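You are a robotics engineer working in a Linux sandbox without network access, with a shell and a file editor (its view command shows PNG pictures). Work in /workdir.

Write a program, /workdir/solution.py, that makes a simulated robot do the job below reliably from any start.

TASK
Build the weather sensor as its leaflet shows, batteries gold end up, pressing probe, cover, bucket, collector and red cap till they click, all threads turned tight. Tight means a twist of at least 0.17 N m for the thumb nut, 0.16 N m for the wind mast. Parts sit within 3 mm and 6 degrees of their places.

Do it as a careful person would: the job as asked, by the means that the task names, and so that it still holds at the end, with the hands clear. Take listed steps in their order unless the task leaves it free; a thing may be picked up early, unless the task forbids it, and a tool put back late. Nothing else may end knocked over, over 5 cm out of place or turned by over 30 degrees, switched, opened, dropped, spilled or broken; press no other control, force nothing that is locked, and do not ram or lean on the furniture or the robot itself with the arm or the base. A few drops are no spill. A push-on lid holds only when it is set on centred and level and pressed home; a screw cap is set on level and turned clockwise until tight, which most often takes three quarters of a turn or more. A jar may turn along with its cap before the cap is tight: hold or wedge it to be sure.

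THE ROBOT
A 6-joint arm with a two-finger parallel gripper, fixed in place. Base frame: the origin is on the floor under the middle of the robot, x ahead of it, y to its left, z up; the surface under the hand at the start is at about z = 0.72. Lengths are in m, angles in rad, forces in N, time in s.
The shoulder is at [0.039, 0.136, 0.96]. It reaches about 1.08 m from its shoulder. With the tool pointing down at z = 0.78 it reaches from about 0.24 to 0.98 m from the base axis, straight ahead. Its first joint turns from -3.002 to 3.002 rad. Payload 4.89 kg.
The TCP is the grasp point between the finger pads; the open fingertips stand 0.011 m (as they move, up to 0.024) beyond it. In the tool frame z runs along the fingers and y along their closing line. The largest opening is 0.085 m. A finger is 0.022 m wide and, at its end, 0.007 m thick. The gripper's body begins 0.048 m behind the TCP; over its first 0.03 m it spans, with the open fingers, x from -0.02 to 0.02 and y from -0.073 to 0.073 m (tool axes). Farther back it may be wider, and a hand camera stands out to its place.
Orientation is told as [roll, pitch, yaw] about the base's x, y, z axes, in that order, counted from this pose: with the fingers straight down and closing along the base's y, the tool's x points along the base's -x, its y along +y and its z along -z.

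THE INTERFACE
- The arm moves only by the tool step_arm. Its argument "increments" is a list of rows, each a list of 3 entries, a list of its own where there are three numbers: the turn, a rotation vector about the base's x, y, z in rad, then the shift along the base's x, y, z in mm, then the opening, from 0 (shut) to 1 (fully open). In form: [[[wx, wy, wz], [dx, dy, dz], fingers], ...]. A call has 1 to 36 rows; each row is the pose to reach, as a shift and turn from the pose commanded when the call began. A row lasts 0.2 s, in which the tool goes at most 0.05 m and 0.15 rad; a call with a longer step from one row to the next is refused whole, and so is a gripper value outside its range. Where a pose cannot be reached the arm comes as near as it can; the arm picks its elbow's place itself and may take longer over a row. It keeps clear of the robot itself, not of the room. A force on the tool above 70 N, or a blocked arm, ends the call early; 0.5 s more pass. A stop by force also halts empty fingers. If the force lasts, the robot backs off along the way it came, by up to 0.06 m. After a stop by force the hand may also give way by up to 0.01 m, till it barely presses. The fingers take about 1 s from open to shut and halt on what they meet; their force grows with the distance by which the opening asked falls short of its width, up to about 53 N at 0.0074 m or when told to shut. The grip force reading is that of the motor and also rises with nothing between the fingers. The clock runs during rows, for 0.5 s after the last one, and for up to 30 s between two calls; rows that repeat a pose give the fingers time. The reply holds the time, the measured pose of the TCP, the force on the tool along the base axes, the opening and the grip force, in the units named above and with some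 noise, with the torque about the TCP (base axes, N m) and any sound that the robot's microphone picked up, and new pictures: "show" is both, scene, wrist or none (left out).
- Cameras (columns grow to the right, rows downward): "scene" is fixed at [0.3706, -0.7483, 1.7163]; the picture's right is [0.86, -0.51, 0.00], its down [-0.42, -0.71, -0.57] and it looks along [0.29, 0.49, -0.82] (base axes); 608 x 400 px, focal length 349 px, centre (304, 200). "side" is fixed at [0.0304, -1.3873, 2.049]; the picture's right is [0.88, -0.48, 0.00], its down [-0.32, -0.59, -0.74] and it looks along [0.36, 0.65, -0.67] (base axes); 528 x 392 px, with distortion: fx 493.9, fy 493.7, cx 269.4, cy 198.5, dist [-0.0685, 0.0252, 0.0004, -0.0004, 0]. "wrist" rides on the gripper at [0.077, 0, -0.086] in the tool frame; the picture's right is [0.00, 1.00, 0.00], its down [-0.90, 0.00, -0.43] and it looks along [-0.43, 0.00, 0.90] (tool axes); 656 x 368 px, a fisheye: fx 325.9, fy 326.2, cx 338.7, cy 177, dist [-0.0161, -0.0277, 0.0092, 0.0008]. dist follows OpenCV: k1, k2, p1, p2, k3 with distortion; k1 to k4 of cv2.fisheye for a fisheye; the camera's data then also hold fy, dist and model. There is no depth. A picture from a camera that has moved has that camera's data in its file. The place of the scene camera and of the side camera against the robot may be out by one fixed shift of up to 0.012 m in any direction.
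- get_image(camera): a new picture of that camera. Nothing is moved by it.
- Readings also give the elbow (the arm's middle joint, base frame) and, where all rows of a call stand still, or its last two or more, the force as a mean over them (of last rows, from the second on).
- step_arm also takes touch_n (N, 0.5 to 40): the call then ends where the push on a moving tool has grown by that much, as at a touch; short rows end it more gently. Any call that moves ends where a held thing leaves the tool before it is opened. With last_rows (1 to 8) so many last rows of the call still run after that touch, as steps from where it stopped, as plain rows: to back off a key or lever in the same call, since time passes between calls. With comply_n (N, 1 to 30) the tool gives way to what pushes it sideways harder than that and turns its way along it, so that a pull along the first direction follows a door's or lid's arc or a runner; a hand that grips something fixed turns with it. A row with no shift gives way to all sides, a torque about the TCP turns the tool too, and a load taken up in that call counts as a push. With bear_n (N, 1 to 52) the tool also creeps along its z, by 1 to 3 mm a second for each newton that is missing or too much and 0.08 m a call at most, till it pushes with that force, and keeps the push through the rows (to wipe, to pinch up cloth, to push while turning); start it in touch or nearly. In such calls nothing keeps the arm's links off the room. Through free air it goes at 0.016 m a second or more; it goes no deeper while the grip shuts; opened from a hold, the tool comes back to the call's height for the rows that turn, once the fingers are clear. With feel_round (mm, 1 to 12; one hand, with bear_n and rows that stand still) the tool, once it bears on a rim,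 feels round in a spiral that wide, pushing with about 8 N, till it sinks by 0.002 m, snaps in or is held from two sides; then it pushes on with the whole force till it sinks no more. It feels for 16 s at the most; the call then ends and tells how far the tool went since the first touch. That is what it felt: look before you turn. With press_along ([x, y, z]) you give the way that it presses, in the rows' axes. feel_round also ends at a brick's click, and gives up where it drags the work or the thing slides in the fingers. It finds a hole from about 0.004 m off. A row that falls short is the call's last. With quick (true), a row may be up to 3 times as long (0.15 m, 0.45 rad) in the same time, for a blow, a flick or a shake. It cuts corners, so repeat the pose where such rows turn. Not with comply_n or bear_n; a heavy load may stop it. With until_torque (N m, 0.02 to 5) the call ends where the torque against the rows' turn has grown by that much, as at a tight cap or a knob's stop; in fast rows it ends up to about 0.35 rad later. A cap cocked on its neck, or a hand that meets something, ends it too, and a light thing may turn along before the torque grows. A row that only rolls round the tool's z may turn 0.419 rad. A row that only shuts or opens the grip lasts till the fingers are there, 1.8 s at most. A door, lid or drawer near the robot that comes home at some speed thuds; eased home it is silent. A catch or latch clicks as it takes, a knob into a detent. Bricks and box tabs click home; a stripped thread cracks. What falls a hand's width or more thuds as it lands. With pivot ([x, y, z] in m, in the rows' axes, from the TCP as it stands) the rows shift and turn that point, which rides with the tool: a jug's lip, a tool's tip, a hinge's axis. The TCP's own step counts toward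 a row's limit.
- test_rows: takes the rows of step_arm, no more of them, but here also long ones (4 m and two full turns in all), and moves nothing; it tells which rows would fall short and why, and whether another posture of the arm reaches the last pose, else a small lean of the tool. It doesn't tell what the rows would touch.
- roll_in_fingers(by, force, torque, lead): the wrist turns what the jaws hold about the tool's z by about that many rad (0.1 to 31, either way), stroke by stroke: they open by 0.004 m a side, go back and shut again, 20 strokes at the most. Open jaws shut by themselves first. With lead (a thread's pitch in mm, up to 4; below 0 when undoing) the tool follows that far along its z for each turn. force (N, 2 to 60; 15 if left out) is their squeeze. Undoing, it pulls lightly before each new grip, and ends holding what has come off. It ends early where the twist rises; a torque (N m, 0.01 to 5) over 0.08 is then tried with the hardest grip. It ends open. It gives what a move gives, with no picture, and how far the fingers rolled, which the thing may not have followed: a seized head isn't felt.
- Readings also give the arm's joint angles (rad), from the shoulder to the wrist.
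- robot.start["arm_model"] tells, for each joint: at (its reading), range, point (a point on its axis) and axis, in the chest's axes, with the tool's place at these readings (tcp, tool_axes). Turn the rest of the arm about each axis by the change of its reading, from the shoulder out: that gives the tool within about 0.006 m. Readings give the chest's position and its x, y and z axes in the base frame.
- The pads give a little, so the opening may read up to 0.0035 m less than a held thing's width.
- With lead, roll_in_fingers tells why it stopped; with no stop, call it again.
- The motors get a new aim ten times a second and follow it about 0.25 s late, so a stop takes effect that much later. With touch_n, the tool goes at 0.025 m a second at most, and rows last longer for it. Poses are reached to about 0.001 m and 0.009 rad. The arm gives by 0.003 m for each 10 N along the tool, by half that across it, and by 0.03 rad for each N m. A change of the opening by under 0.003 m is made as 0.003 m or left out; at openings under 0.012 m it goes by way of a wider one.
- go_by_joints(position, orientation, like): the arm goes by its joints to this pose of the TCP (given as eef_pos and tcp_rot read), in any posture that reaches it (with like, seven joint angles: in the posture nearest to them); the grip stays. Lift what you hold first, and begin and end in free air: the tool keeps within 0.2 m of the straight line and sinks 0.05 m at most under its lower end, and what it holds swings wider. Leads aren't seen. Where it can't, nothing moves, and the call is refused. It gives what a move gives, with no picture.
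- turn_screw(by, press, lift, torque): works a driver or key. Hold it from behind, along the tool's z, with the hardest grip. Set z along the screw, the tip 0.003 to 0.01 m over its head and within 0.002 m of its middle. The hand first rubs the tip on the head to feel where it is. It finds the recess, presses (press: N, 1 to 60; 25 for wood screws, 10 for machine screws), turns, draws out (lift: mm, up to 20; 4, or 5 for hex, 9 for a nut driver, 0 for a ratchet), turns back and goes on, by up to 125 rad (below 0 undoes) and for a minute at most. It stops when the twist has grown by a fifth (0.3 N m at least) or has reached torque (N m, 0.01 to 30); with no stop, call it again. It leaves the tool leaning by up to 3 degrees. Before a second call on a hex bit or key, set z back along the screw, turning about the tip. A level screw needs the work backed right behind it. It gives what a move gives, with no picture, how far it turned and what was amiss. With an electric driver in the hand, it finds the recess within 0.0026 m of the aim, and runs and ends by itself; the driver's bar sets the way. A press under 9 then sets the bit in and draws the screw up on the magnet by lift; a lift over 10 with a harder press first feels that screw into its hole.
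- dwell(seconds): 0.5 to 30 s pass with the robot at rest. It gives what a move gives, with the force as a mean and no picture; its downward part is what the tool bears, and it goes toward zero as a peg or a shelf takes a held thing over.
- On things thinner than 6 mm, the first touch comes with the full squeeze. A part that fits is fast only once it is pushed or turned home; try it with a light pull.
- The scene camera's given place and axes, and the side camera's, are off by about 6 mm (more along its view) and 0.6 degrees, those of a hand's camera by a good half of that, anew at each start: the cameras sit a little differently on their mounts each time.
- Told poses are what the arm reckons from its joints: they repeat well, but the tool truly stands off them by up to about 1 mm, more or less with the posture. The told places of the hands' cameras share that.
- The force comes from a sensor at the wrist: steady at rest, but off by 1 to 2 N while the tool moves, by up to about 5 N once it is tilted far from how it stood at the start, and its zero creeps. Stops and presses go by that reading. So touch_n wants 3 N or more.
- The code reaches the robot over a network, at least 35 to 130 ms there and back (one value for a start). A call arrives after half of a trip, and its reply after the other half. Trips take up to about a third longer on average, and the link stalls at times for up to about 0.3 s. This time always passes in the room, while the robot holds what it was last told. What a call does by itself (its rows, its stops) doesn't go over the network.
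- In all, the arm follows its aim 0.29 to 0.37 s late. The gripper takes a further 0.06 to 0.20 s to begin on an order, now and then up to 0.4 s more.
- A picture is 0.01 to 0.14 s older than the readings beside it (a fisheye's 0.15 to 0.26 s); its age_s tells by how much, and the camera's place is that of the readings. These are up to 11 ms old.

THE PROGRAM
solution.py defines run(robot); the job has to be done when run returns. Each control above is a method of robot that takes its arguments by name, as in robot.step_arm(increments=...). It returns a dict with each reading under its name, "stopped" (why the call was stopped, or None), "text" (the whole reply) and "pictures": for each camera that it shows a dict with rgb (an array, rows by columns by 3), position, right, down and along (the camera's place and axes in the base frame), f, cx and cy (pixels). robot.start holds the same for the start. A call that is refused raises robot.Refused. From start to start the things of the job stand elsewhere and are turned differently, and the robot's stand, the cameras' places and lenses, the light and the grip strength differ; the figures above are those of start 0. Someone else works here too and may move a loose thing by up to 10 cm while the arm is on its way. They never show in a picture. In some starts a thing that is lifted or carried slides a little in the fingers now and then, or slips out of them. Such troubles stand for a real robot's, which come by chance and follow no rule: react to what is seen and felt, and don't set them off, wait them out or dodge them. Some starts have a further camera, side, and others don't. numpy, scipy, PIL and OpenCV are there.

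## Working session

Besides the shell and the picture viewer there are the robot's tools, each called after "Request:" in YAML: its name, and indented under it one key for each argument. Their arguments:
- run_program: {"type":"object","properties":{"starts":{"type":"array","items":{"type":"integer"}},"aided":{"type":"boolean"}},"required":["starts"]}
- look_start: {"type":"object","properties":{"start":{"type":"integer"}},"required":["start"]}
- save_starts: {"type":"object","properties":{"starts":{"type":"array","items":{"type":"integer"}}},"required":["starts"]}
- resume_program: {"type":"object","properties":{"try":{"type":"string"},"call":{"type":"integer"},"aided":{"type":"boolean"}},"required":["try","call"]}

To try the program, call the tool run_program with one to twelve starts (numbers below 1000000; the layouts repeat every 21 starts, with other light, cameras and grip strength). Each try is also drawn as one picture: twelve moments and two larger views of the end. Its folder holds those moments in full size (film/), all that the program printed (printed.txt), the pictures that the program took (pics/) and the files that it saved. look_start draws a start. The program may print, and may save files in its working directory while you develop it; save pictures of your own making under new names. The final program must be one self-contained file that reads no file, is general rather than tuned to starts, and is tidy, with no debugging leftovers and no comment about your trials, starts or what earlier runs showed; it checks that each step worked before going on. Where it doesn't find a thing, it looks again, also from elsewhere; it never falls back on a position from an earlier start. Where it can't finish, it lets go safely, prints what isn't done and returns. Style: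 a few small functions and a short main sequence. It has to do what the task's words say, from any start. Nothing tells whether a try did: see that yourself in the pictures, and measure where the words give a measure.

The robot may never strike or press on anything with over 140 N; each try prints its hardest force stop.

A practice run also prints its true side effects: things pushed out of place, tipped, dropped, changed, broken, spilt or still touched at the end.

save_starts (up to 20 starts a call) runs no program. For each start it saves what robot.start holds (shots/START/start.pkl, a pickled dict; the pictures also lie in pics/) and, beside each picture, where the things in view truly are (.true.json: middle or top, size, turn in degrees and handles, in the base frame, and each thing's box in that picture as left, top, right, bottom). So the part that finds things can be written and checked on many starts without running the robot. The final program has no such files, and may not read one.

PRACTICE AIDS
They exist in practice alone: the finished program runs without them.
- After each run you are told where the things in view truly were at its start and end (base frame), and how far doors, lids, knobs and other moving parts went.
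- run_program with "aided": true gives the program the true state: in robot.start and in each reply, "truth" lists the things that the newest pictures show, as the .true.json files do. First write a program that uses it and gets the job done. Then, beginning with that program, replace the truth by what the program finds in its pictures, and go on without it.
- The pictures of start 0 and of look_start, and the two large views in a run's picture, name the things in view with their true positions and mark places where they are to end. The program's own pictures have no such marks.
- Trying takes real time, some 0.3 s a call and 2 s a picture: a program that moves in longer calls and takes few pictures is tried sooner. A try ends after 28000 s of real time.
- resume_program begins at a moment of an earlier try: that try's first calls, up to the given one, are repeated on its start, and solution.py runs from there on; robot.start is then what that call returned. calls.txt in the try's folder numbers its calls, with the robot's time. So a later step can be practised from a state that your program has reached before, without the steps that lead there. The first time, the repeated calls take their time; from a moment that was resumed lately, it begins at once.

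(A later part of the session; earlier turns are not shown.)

View /workdir/v/scenes0.png

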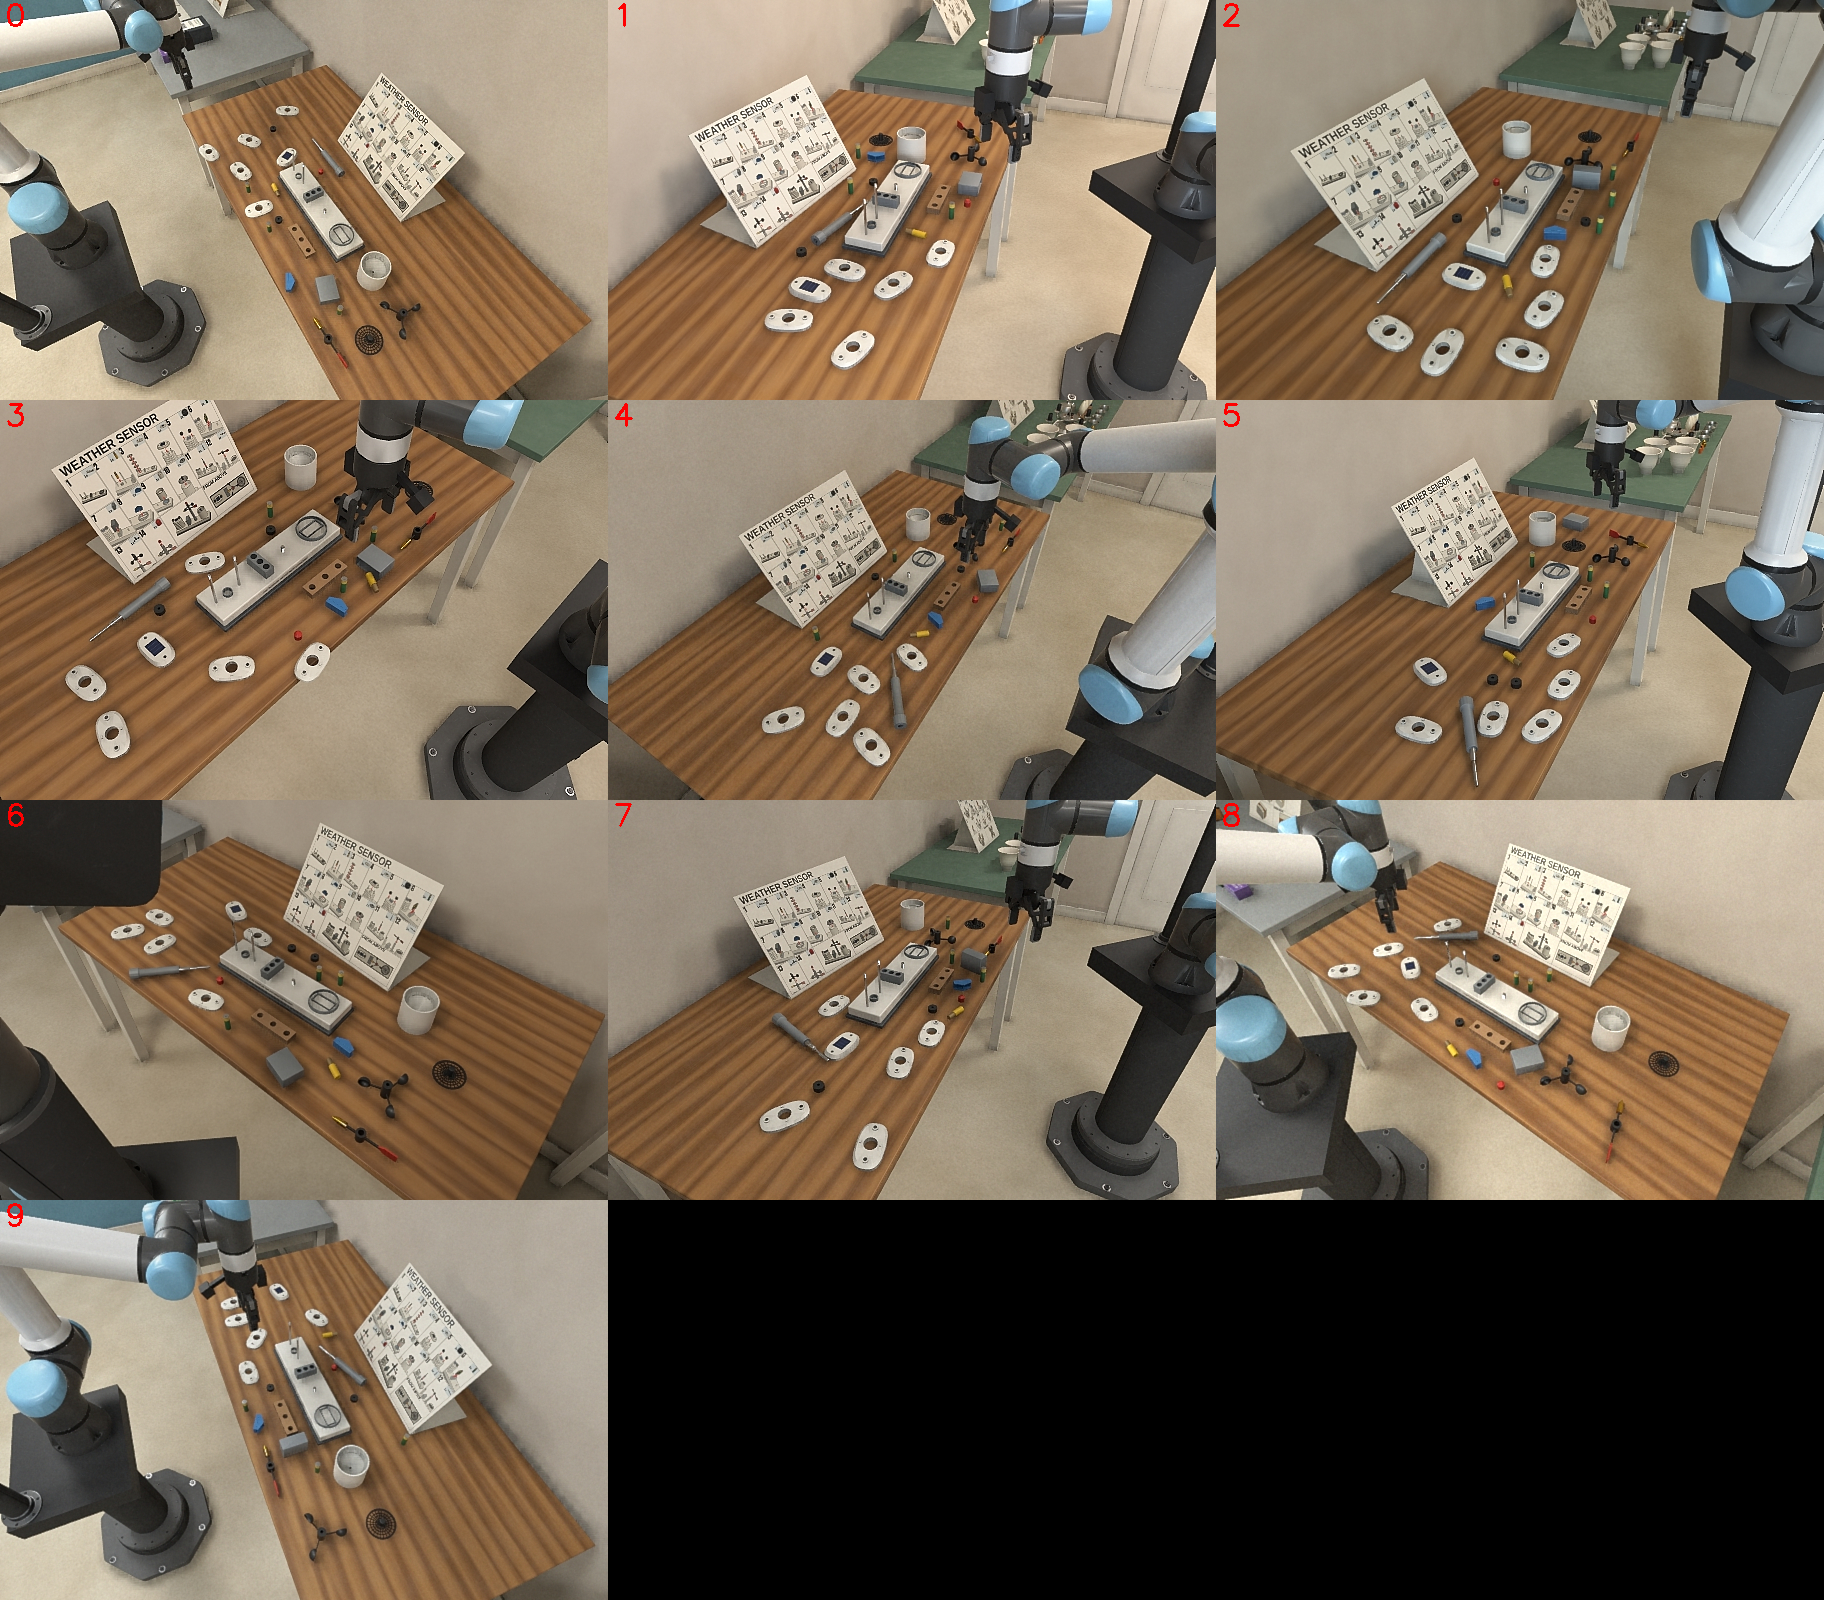

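View /workdir/v/scenes1.png

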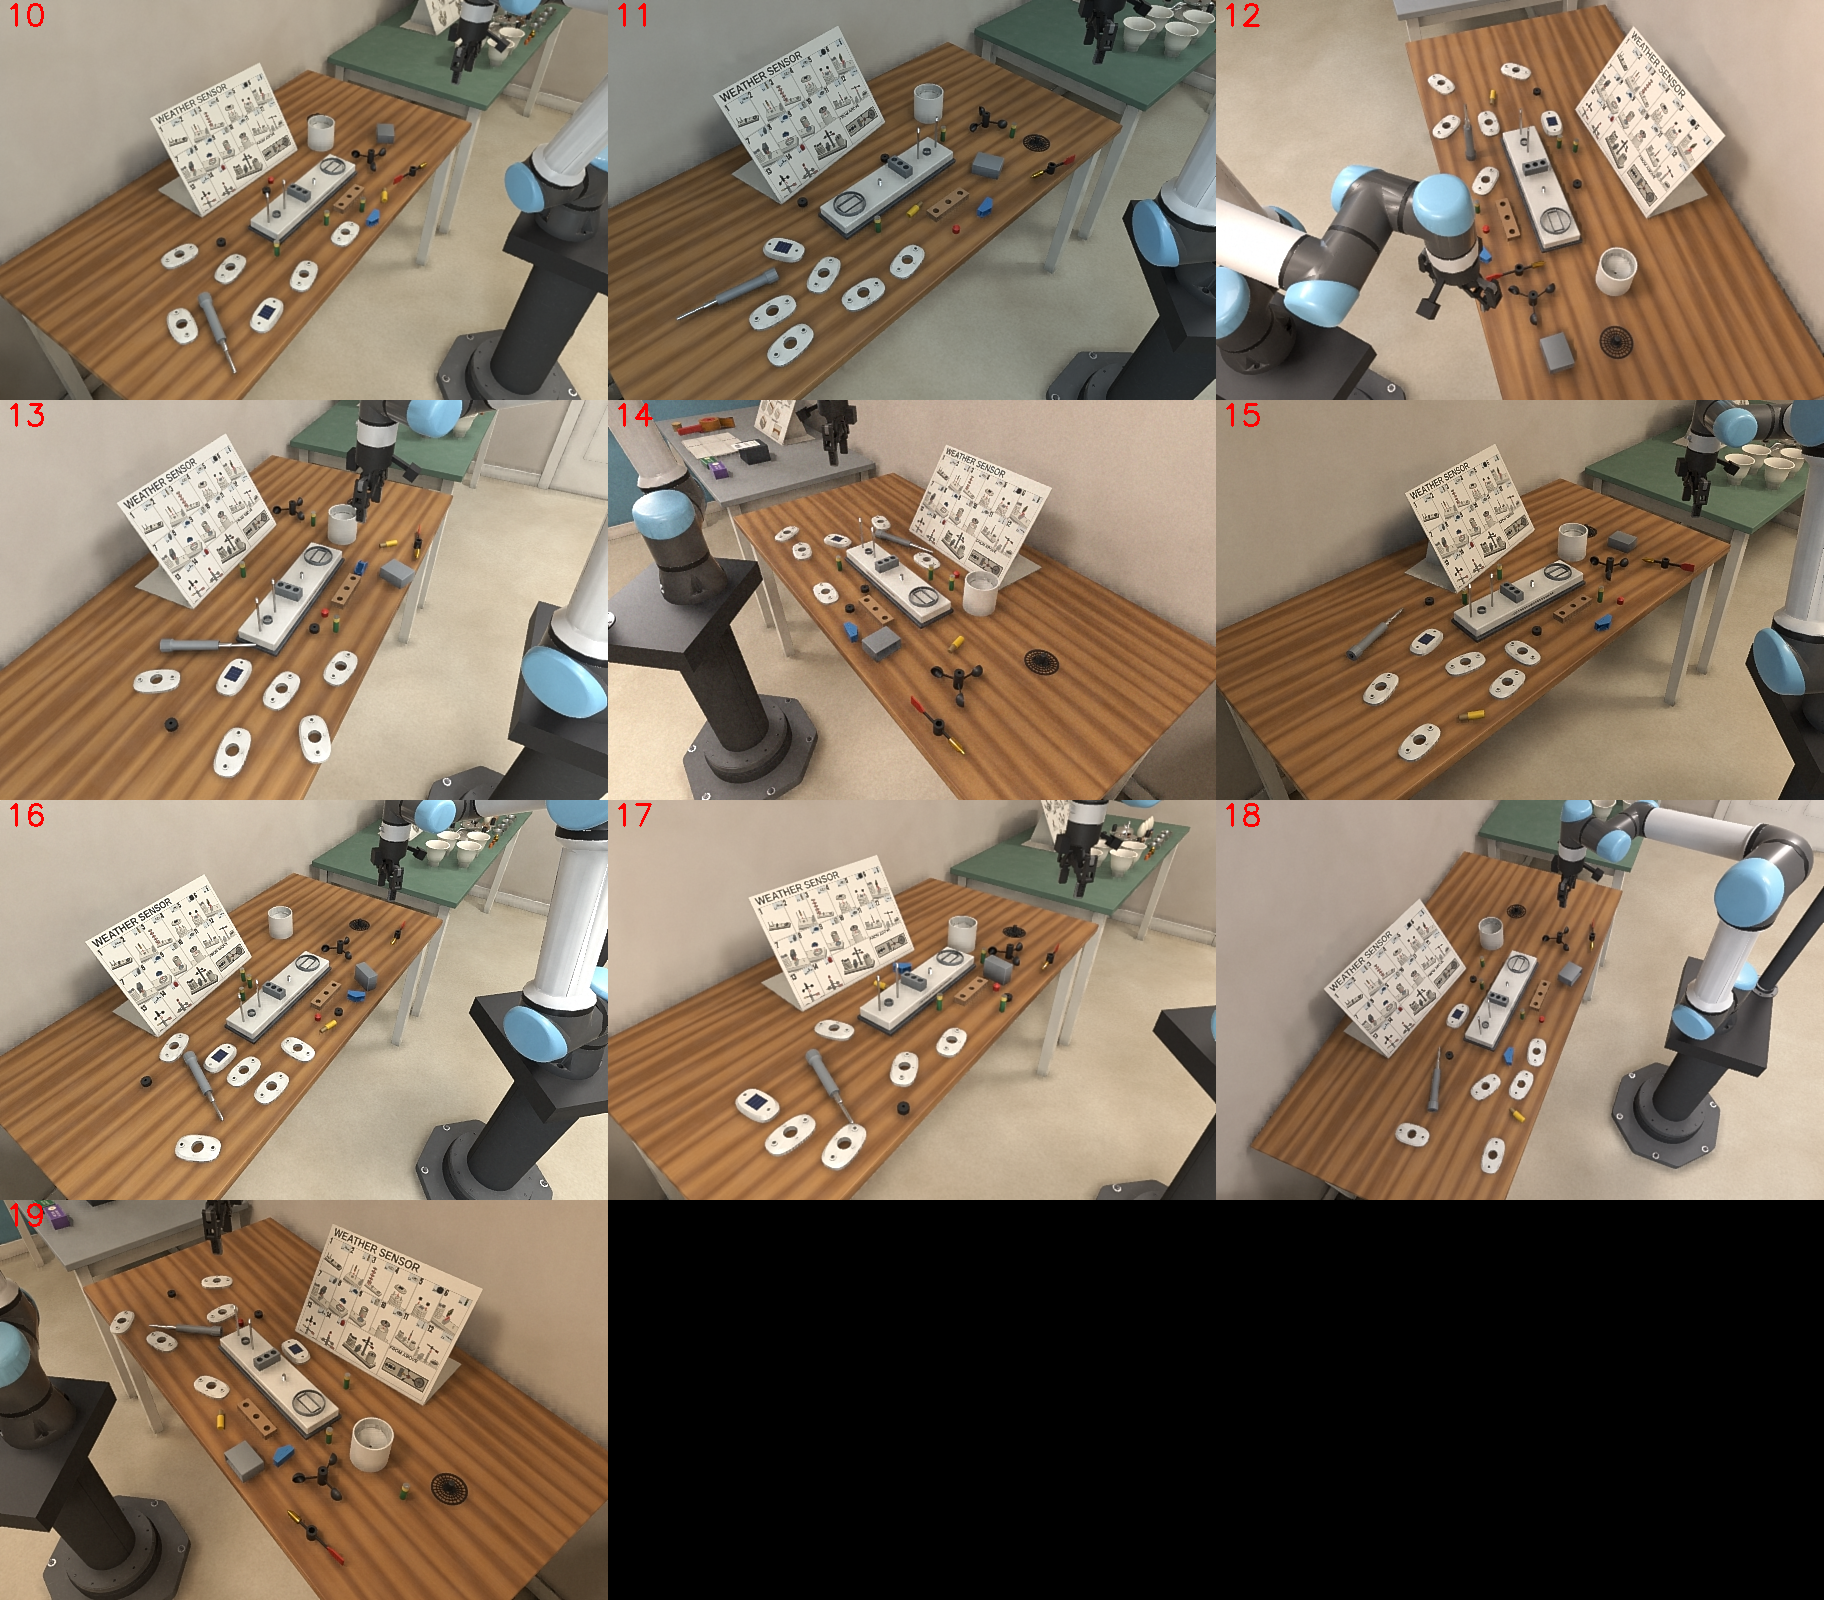

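```bash
cd /workdir; cat > cam.py <<'E'
import numpy as np, cv2, json, pickle
def load(path):
    c=json.load(open(path.replace('.png','.json')))
    c={k:(np.array(v) if isinstance(v,list) else v) for k,v in c.items()}
    c['rgb']=cv2.imread(path)[...,::-1].copy()
    return c
def axes(c): return np.array([c['right'],c['down'],c['along']])
def project(c,P):
    P=np.asarray(P,float); q=(P-c['position'])@axes(c).T
    x,y,z=q[...,0],q[...,1],q[...,2]
    m=c.get('model'); f=c['f']; fy=c.get('fy',f)
    if m=='fisheye':
        r=np.hypot(x,y)+1e-12; t=np.arctan2(r,z); k=c['dist']; t2=t*t
        d=t*(1+t2*(k[0]+t2*(k[1]+t2*(k[2]+t2*k[3]))))/r
        u,v=x*d,y*d
    else:
        u,v=x/z,y/z
        if m=='radial':
            k1,k2,p1,p2,k3=c['dist']; r2=u*u+v*v; s=1+r2*(k1+r2*(k2+r2*k3))
            u,v=u*s+2*p1*u*v+p2*(r2+2*u*u), v*s+p1*(r2+2*v*v)+2*p2*u*v
    return np.stack([u*f+c['cx'],v*fy+c['cy']],-1)
def rays(c,uv):
    uv=np.asarray(uv,float); f=c['f']; fy=c.get('fy',f)
    u=(uv[...,0]-c['cx'])/f; v=(uv[...,1]-c['cy'])/fy
    m=c.get('model')
    if m=='fisheye':
        d=np.hypot(u,v)+1e-12; t=d.copy(); k=c['dist']
        for _ in range(10):
            t2=t*t; t=d/(1+t2*(k[0]+t2*(k[1]+t2*(k[2]+t2*k[3]))))
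        q=np.stack([u/d*np.sin(t),v/d*np.sin(t),np.cos(t)],-1)
    else:
        x,y=u,v
        if m=='radial':
            k1,k2,p1,p2,k3=c['dist']
            for _ in range(10):
                r2=x*x+y*y; s=1+r2*(k1+r2*(k2+r2*k3))
                x,y=(u-2*p1*x*y-p2*(r2+2*x*x))/s,(v-p1*(r2+2*y*y)-2*p2*x*y)/s
        q=np.stack([x,y,np.ones_like(x)],-1)
    q=q@axes(c)
    return q/np.linalg.norm(q,axis=-1,keepdims=True)
def onplane(c,uv,z):
    r=rays(c,uv); t=(z-c['position'][2])/r[...,2]
    return c['position']+r*t[...,None]
def tri(obs):
    A=np.zeros((3,3)); b=np.zeros(3)
    for c,uv in obs:
        r=rays(c,uv); M=np.eye(3)-np.outer(r,r); A+=M; b+=M@c['position']
    return np.linalg.solve(A,b)
def ortho(c,o,ex,ey,w,h,res):
    """picture of the plane o + a*ex + b*ey"""
    a=(np.arange(int(w/res))+.5)*res-w/2; b=(np.arange(int(h/res))+.5)*res-h/2
    P=np.array(o)+a[None,:,None]*np.array(ex)+b[:,None,None]*np.array(ey)
    uv=project(c,P).astype(np.float32)
    return cv2.remap(c['rgb'],uv[...,0],uv[...,1],cv2.INTER_CUBIC)
def save(p,im): cv2.imwrite(p,np.ascontiguousarray(im[...,::-1]))
E
python3 - <<'E'
import sys; sys.path.insert(0,'/workdir')
from cam import *
a=load('/workdir/shots/0/pics/000_scene.png'); b=load('/workdir/shots/0/pics/000_side.png')
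for p,q in zip([(381,73),(465,154),(402,220),(338,152)],[(345,99),(420,159),(367,221),(312,166)]):
    print(tri([(a,p),(b,q)]).round(3))
for n,p in dict(collector=(374,270),cover=(328,288),bucket=(290,281),block=(302,241),cap=(320,172),mast=(327,158)).items():
    print(n,onplane(a,p,0.735).round(3))
E
```

```text
[ 1.112 -0.016  1.018]
[ 1.219 -0.361  0.901]
[ 0.971 -0.4    0.739]
[ 0.893 -0.123  0.845]
collector [ 0.766 -0.49   0.735]
cover [ 0.617 -0.467  0.735]
bucket [ 0.532 -0.393  0.735]
block [ 0.629 -0.296  0.735]
cap [ 0.827 -0.086  0.735]
mast [ 0.885 -0.043  0.735]
```

```bash
cd /workdir; python3 - <<'E'
import sys; sys.path.insert(0,'/workdir')
from cam import *
a=load('/workdir/shots/0/pics/000_scene.png'); b=load('/workdir/shots/0/pics/000_side.png')
print(onplane(a,(402,220),0.72),onplane(a,(338,152),0.72))
A=cv2.resize(a['rgb'][60:240,300:480],None,fx=4,fy=4,interpolation=cv2.INTER_CUBIC)
B=cv2.resize(b['rgb'][70:250,270:450],None,fx=4,fy=4,interpolation=cv2.INTER_CUBIC)
save('v/a.png',np.hstack([A,B]))
E
```

```text
[ 0.96079928 -0.39025106  0.72      ] [ 0.94576177 -0.0274893   0.72      ]
```

View /workdir/v/a.png

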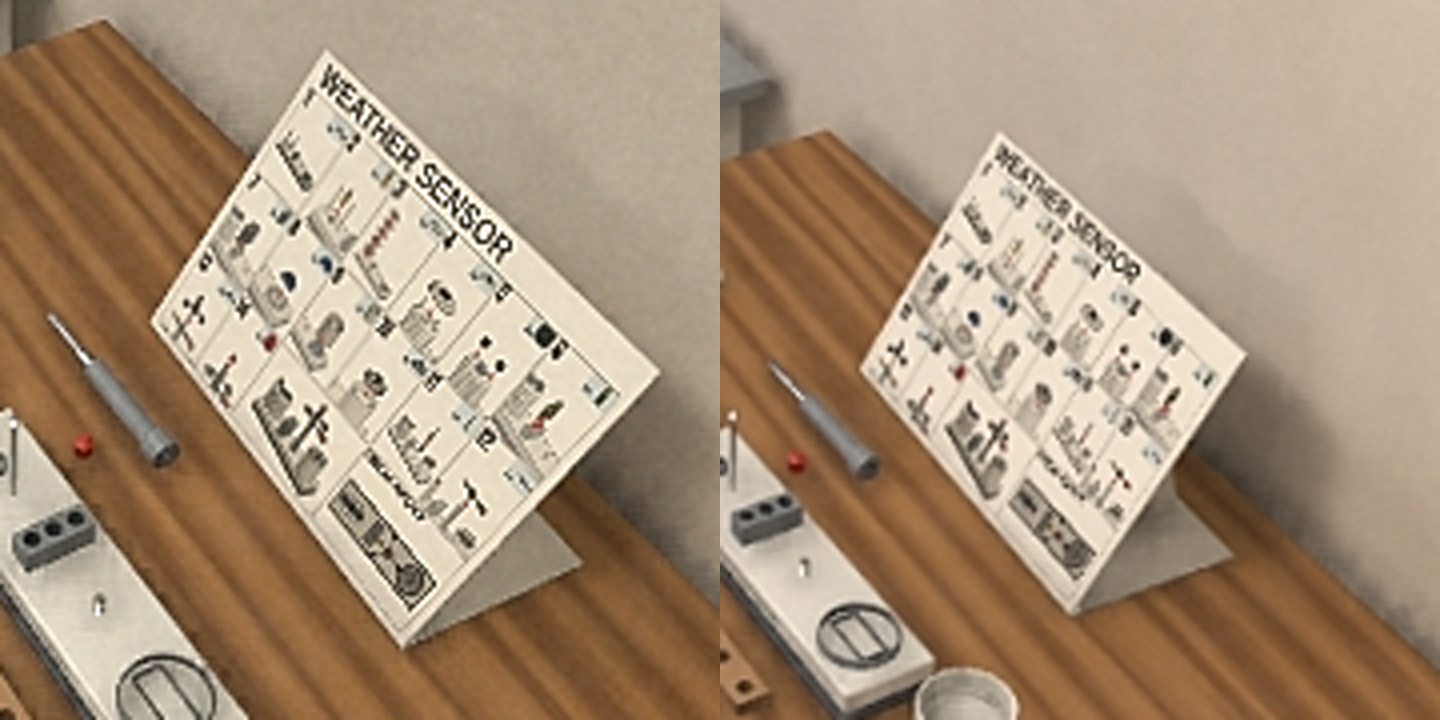

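```bash
cd /workdir; python3 - <<'E'
import sys; sys.path.insert(0,'/workdir')
from cam import *
a=load('/workdir/shots/0/pics/000_scene.png'); b=load('/workdir/shots/0/pics/000_side.png')
for p,q in zip([(325,50),(661,372),(404,647),(150,322)],[(1000,131),(1247,354),(1073,613),(860,372)]):
    print(tri([(a,(300+p[0]/4-.4,60+p[1]/4-.4)),(b,(270+(q[0]-720)/4-.4,70+q[1]/4-.4))]).round(3))
E
cat > solution.py <<'E'
import numpy as np, cv2
from scipy.spatial.transform import Rotation as Rot
R0=np.diag([-1.,1,-1])
def rotm(rpy): return Rot.from_euler('xyz',rpy).as_matrix()@R0
class Arm:
    def __init__(s,robot):
        s.r=robot; s.last=robot.start
        s.p=np.array(robot.start['eef_pos']); s.R=rotm(robot.start['tcp_rot']); s.g=1.0
    def go(s,p=None,R=None,g=None,show='none',v=0.045,**kw):
        p=s.p if p is None else np.array(p,float); R=s.R if R is None else R; g=s.g if g is None else g
        w=Rot.from_matrix(R@s.R.T).as_rotvec(); d=p-s.p
        n=int(max(1,np.ceil(np.linalg.norm(d)/v),np.ceil(np.linalg.norm(w)/0.14)))
        rows=[[list(map(float,w*(i+1)/n)),list(map(float,d*1000*(i+1)/n)),float(g)] for i in range(n)]
        rows+=[rows[-1]]*2
        s.last=s.r.step_arm(increments=rows,show=show,**kw); s.p,s.R,s.g=p,R,g
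        print(np.round(p,4),s.last['eef_pos'],s.last['tcp_rot'],s.last['stopped'],s.last['wrist_force'])
        return s.last
CAM=np.array([0.077,0,-0.086])
def run(robot):
    a=Arm(robot)
    print(robot.start['text'])
    print(robot.start.get('truth'))
    # leaflet
    tilt=np.radians(35)
    R=rotm([0,-tilt,0])
    look=R@np.array([-0.43,0,0.9])
    print(look)
    a.go([0.75,0.0,1.05],R)
    up=np.array([0.5,0,0.866])
    for h,ys in [(0.20,[-0.09,-0.21,-0.33]),(0.13,[-0.33,-0.21,-0.09]),(0.08,[-0.09,-0.21,-0.33])]:
        for y in ys:
            t=np.array([0.955,y,0.72])+up*h
            c=t-look*0.165
            r=a.go(c-R@CAM,R,show='wrist')
    print(r['text'])
    a.go([0.75,-0.2,1.0],rotm([0,0,0]),show='both')
    for y in [0.2,0.0,-0.2,-0.4,-0.6]:
        for x in [0.5,0.7]:
            a.go([x,y,0.90],show='wrist')
E
```

```text
[ 1.098 -0.016  1.016]
[ 1.088 -0.409  1.004]
[ 0.937 -0.406  0.757]
[ 0.954 -0.008  0.764]
```

```bash
cd /workdir; sed -i 's/\[(0.20,\[/[(0.25,[/; s/(0.13,\[/(0.17,[/; s/(0.08,\[/(0.10,[/; s/look\*0.165/look*0.175/; s/np.array(\[0.955,y,0.72\])/np.array([0.94,y,0.72])/; s/a.go(\[x,y,0.90\]/a.go([x,y,0.92]/' solution.py
```

```text
(no output)
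```

Request:
run_program:
  starts: [0]
  aided: true

```text
start 0: the program ran to its end; ended at 46 s after 21 calls; force stops 0; side effects: none; picture: runs/003_start0/film.png
truly, at the start (base frame, m): sensor bracket middle [0.755, -0.2, 0.791], turned -90.0 degrees; shield plate middle [0.583, -0.095, 0.728], turned -7.0 degrees; shield plate middle [0.598, 0.089, 0.728], turned -80.0 degrees; shield plate middle [0.531, 0.234, 0.728], turned -78.0 degrees; shield plate middle [0.905, 0.293, 0.728], turned -33.0 degrees; shield plate middle [0.692, 0.215, 0.728], turned -57.0 degrees; solar roof middle [0.779, 0.063, 0.727], turned -154.0 degrees; green battery middle [0.585, -0.008, 0.745], turned 168.0 degrees; green battery middle [0.576, -0.188, 0.745], turned 149.0 degrees; green battery middle [0.624, -0.525, 0.745], turned 175.0 degrees; wind vane middle [0.557, -0.579, 0.733], turned -87.0 degrees; cup rotor middle [0.778, -0.621, 0.742], turned 1.0 degrees; leaf guard middle [0.654, -0.627, 0.733], turned 81.0 degrees; temperature probe middle [0.669, -0.055, 0.728], turned -97.0 degrees; thumb nut middle [0.801, 0.222, 0.728], turned 90.0 degrees; thumb nut middle [0.619, -0.17, 0.728], turned -131.0 degrees
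truly, at the end (base frame, m): sensor bracket middle [0.755, -0.2, 0.791], turned -90.0 degrees; shield plate middle [0.583, -0.095, 0.728], turned -7.0 degrees; shield plate middle [0.598, 0.089, 0.728], turned -80.0 degrees; shield plate middle [0.531, 0.234, 0.728], turned -78.0 degrees; shield plate middle [0.905, 0.293, 0.728], turned -33.0 degrees; shield plate middle [0.692, 0.215, 0.728], turned -57.0 degrees; solar roof middle [0.779, 0.063, 0.727], turned -154.0 degrees; green battery middle [0.585, -0.008, 0.745], turned 168.0 degrees; green battery middle [0.576, -0.188, 0.745], turned 149.0 degrees; green battery middle [0.624, -0.525, 0.745], turned 175.0 degrees; wind vane middle [0.557, -0.579, 0.733], turned -87.0 degrees; cup rotor middle [0.778, -0.621, 0.742], turned 1.0 degrees; leaf guard middle [0.654, -0.627, 0.733], turned 81.0 degrees; temperature probe middle [0.669, -0.055, 0.728], turned -97.0 degrees; thumb nut middle [0.801, 0.222, 0.728], turned 90.0 degrees; thumb nut middle [0.619, -0.17, 0.728], turned -131.0 degrees
17, 0.728], 'size': [0.025, 0.025, 0.016], 'yaw': -131.0, 'tilt': 0, 'foot_top_z': [0.72, 0.736]}]
[ 0.86845417  0.         -0.49059897]
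[0.75 0.   1.05] [0.7501, 0.0002, 1.05] [-0.002, -0.613, 0.004] None [0.4, 0.5, 0.4]
[ 1.0254 -0.09    0.9961] [1.0249, -0.0896, 0.9958] [-0.002, -0.613, 0.004] None [1.3, 0.1, 0.4]
[ 1.0254 -0.21    0.9961] [1.025, -0.2098, 0.9958] [0.0, -0.613, 0.004] None [0.9, 0.1, 0.3]
[ 1.0254 -0.33    0.9961] [1.0252, -0.3293, 0.996] [0.0, -0.613, 0.004] None [1.0, 0.8, 0.0]
[ 0.9854 -0.33    0.9268] [0.985, -0.3296, 0.9269] [-0.002, -0.615, 0.004] None [0.5, -0.1, -0.1]
[ 0.9854 -0.21    0.9268] [0.9848, -0.2097, 0.9269] [-0.002, -0.613, 0.004] None [1.0, -0.2, 0.3]
[ 0.9854 -0.09    0.9268] [0.9853, -0.0898, 0.927] [-0.002, -0.613, 0.004] None [0.6, -0.2, 0.4]
[ 0.9504 -0.09    0.8662] [0.9506, -0.0901, 0.8664] [-0.002, -0.613, 0.004] None [1.2, -0.2, 0.8]
[ 0.9504 -0.21    0.8662] [0.9496, -0.21, 0.8663] [0.0, -0.613, 0.002] None [1.0, 1.0, 0.7]
[ 0.9504 -0.33    0.8662] [0.9502, -0.3299, 0.8661] [-0.002, -0.613, 0.004] None [0.8, 0.2, 0.1]
t: 18.9
eef_pos: [0.9502, -0.3299, 0.8661]
tcp_rot: [-0.002, -0.613, 0.004]
wrist_force: [0.8, 0.2, 0.1]
mean force: [0.75, -0.04, 0.22]
wrist_torque: [-0.06, 0.12, -0.01]
opening: 0.0853
grip_force: 0.0
joint angles: [-0.578, 1.038, 0.0, 0.96, 2.531, 1.25, -0.492]
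elbow: [0.3701, -0.1939, 1.1759]
joints allow a turn about the tool's z of: [3.491, -2.443]
chest position: [-0.0001, 0.0001, 0.96]
chest axes: [[1.0, -0.0001, 0.0], [0.0001, 1.0, 0.0], [0.0, 0.0, 1.0]]
[ 0.75 -0.2   1.  ] [0.7503, -0.1995, 1.0002] [0.002, -0.002, 0.002] None [0.5, -0.3, -0.2]
[0.5  0.2  0.92] [0.4999, 0.2001, 0.9199] [0.002, 0.0, 0.002] None [0.3, -0.4, 0.1]
[0.7  0.2  0.92] [0.7003, 0.2003, 0.92] [0.002, 0.0, 0.002] None [-0.4, 0.0, -0.2]
[0.5  0.   0.92] [0.5, 0.0001, 0.9199] [0.002, 0.0, 0.002] None [0.0, -0.2, 0.1]
[0.7  0.   0.92] [0.6996, 0.0005, 0.9201] [0.002, 0.0, 0.002] None [-0.5, 0.6, 0.2]
[ 0.5  -0.2   0.92] [0.4999, -0.1999, 0.9198] [0.002, 0.0, 0.002] None [-0.3, 0.2, 0.1]
[ 0.7  -0.2   0.92] [0.6995, -0.1994, 0.9193] [0.002, 0.0, 0.002] None [0.0, 0.1, -0.3]
[ 0.5  -0.4   0.92] [0.5, -0.4002, 0.9203] [0.002, 0.0, 0.002] None [0.1, 0.4, 0.1]
[ 0.7  -0.4   0.92] [0.6999, -0.3994, 0.9197] [0.002, 0.0, 0.002] None [-0.4, 0.1, 0.2]
[ 0.5  -0.6   0.92] [0.4996, -0.5996, 0.92] [0.002, 0.0, 0.002] None [0.0, 0.1, -0.9]
[ 0.7  -0.6   0.92] [0.6997, -0.5994, 0.9196] [0.002, 0.0, 0.002] None [-0.5, 0.0, 0.0]
```

```bash
cd /workdir; ls runs/003_start0 runs/003_start0/pics; cat runs/003_start0/calls.txt | head -30
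```

```text
runs/003_start0:
calls.txt
film
film.png
pics
printed.txt
solution.py

runs/003_start0/pics:
000_scene.json
000_scene.png
000_side.json
000_side.png
000_wrist.json
000_wrist.png
002_wrist.json
002_wrist.png
004_wrist.json
004_wrist.png
005_wrist.json
005_wrist.png
006_wrist.json
006_wrist.png
008_wrist.json
008_wrist.png
009_wrist.json
009_wrist.png
010_wrist.json
010_wrist.png
012_wrist.json
012_wrist.png
013_wrist.json
013_wrist.png
014_scene.json
014_scene.png
014_wrist.json
014_wrist.png
015_wrist.json
015_wrist.png
016_wrist.json
016_wrist.png
018_wrist.json
018_wrist.png
019_wrist.json
019_wrist.png
020_wrist.json
020_wrist.png
022_wrist.json
022_wrist.png
023_wrist.json
023_wrist.png
024_wrist.json
024_wrist.png
026_wrist.json
026_wrist.png
027_wrist.json
027_wrist.png
1 2.5 s step_arm
2 5.1 s step_arm
3 6.9 s step_arm
4 8.7 s step_arm
5 10.3 s step_arm
6 12.0 s step_arm
7 13.8 s step_arm
8 15.3 s step_arm
9 17.1 s step_arm
10 18.9 s step_arm
11 21.4 s step_arm
12 24.8 s step_arm
13 27.0 s step_arm
14 29.5 s step_arm
15 31.7 s step_arm
16 34.2 s step_arm
17 36.4 s step_arm
18 38.9 s step_arm
19 41.1 s step_arm
20 43.6 s step_arm
21 45.8 s step_arm
```

```bash
cd /workdir; python3 - <<'E'
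import sys; sys.path.insert(0,'/workdir')
from cam import *
import glob
fs=sorted(glob.glob('runs/003_start0/pics/*_wrist.png'))[1:10]
cs=[load(f) for f in fs]
order=[0,1,2,5,4,3,6,7,8]
M=np.vstack([np.hstack([cs[order[r*3+k]]['rgb'][::-1,::-1] for k in range(3)]) for r in range(3)])
save('v/a.png',M)
E
```

```text
(no output)
```

View /workdir/v/a.png

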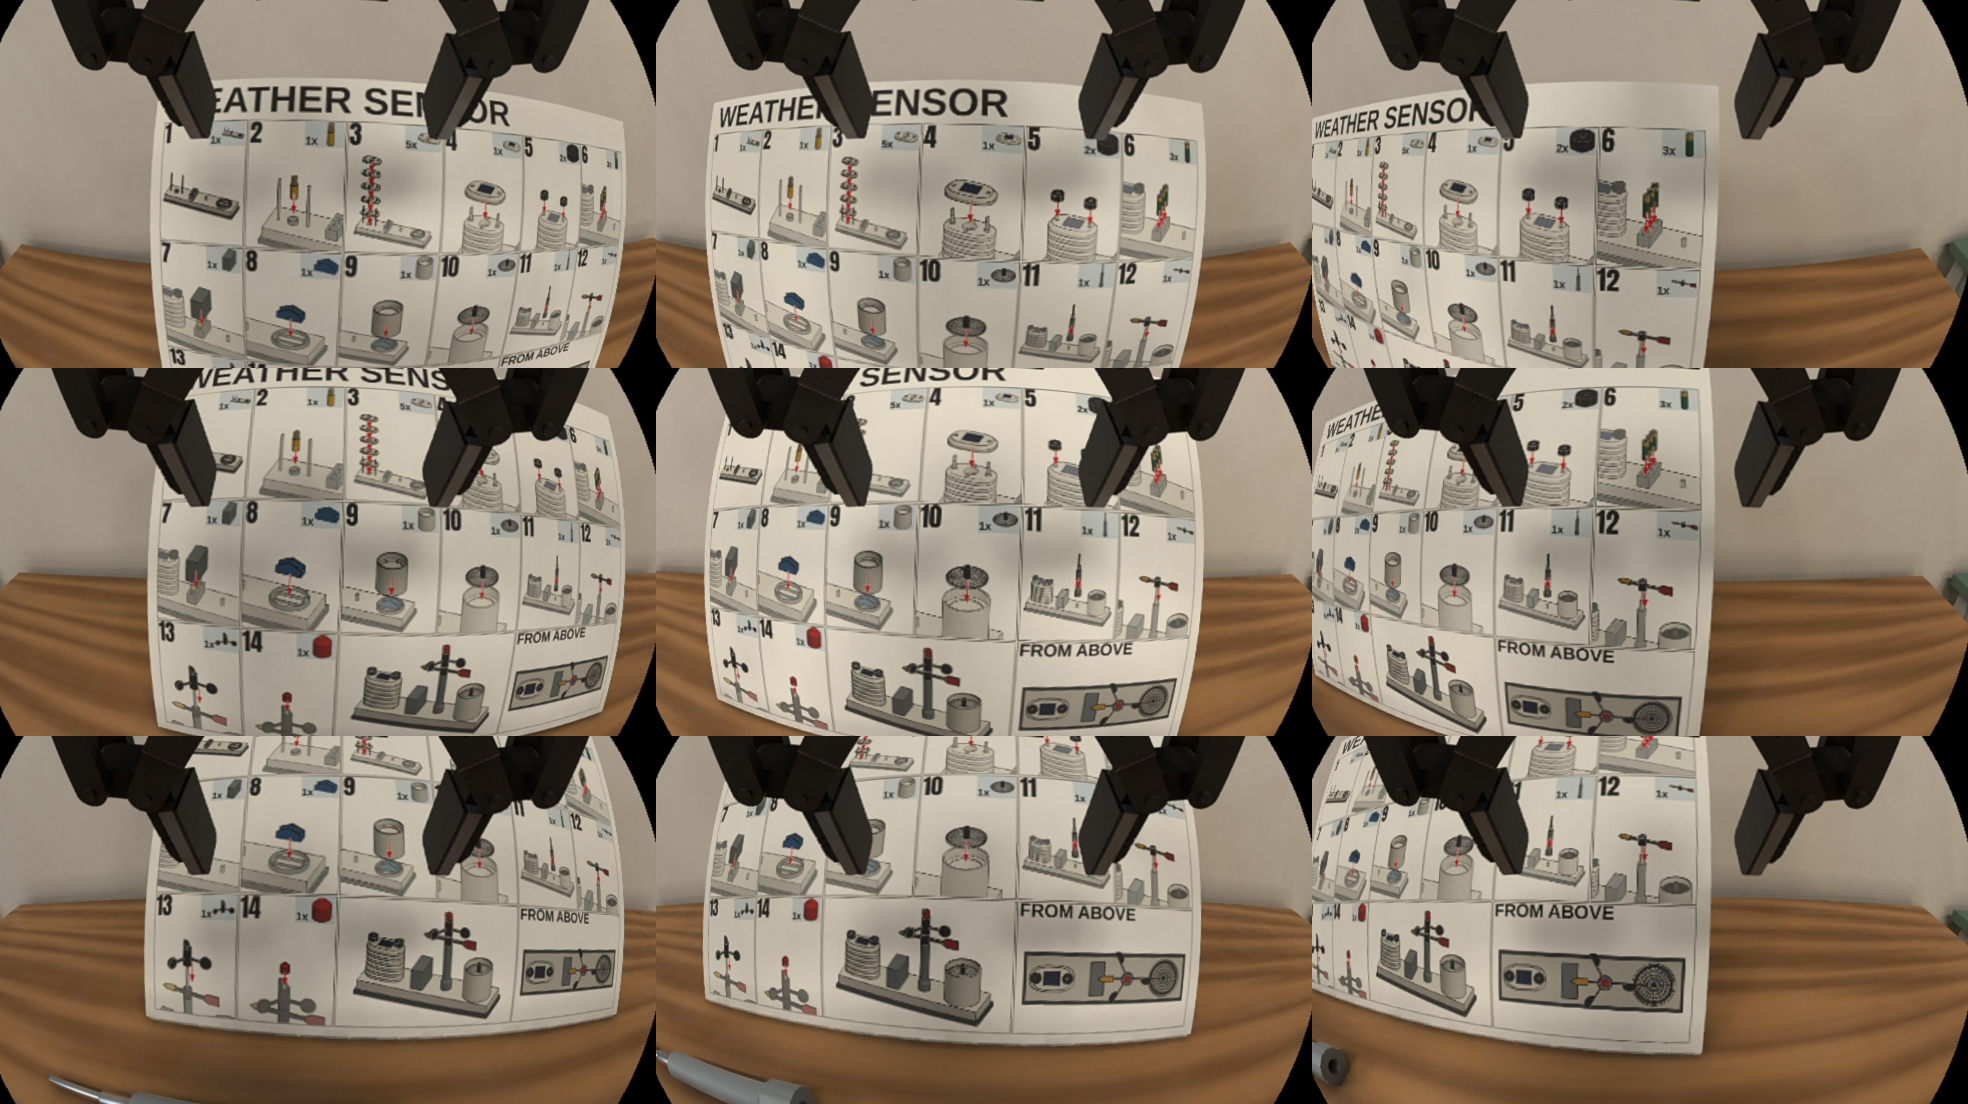

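```bash
cd /workdir; python3 - <<'E'
import cv2,numpy as np
M=cv2.imread('v/a.png')
def cr(x,y,w=110,h=135): return cv2.resize(M[y:y+h,x:x+w],(440,540),interpolation=cv2.INTER_CUBIC)
A=np.hstack([cr(240,118),cr(1595,125),cr(235,500),cr(335,503)])
B=np.hstack([cr(915,503),cr(1015,505),cr(150,890),cr(235,890)])
C=np.hstack([cv2.resize(M[900:1035,825:1025],(880,594),interpolation=cv2.INTER_CUBIC),cv2.resize(M[900:1035,1495:1695],(880,594),interpolation=cv2.INTER_CUBIC)])
cv2.imwrite('v/b.png',np.vstack([A,B,C]))
import glob
fs=sorted(glob.glob('runs/003_start0/pics/*_wrist.png'))[10:]
ims=[cv2.imread(f)[::-1,::-1] for f in fs]+[np.zeros((368,656,3),np.uint8)]
cv2.imwrite('v/c.png',np.vstack([np.hstack(ims[i*3:i*3+3]) for i in range(4)]))
print(fs)
E
```

```text
['runs/003_start0/pics/014_wrist.png', 'runs/003_start0/pics/015_wrist.png', 'runs/003_start0/pics/016_wrist.png', 'runs/003_start0/pics/018_wrist.png', 'runs/003_start0/pics/019_wrist.png', 'runs/003_start0/pics/020_wrist.png', 'runs/003_start0/pics/022_wrist.png', 'runs/003_start0/pics/023_wrist.png', 'runs/003_start0/pics/024_wrist.png', 'runs/003_start0/pics/026_wrist.png', 'runs/003_start0/pics/027_wrist.png']
```

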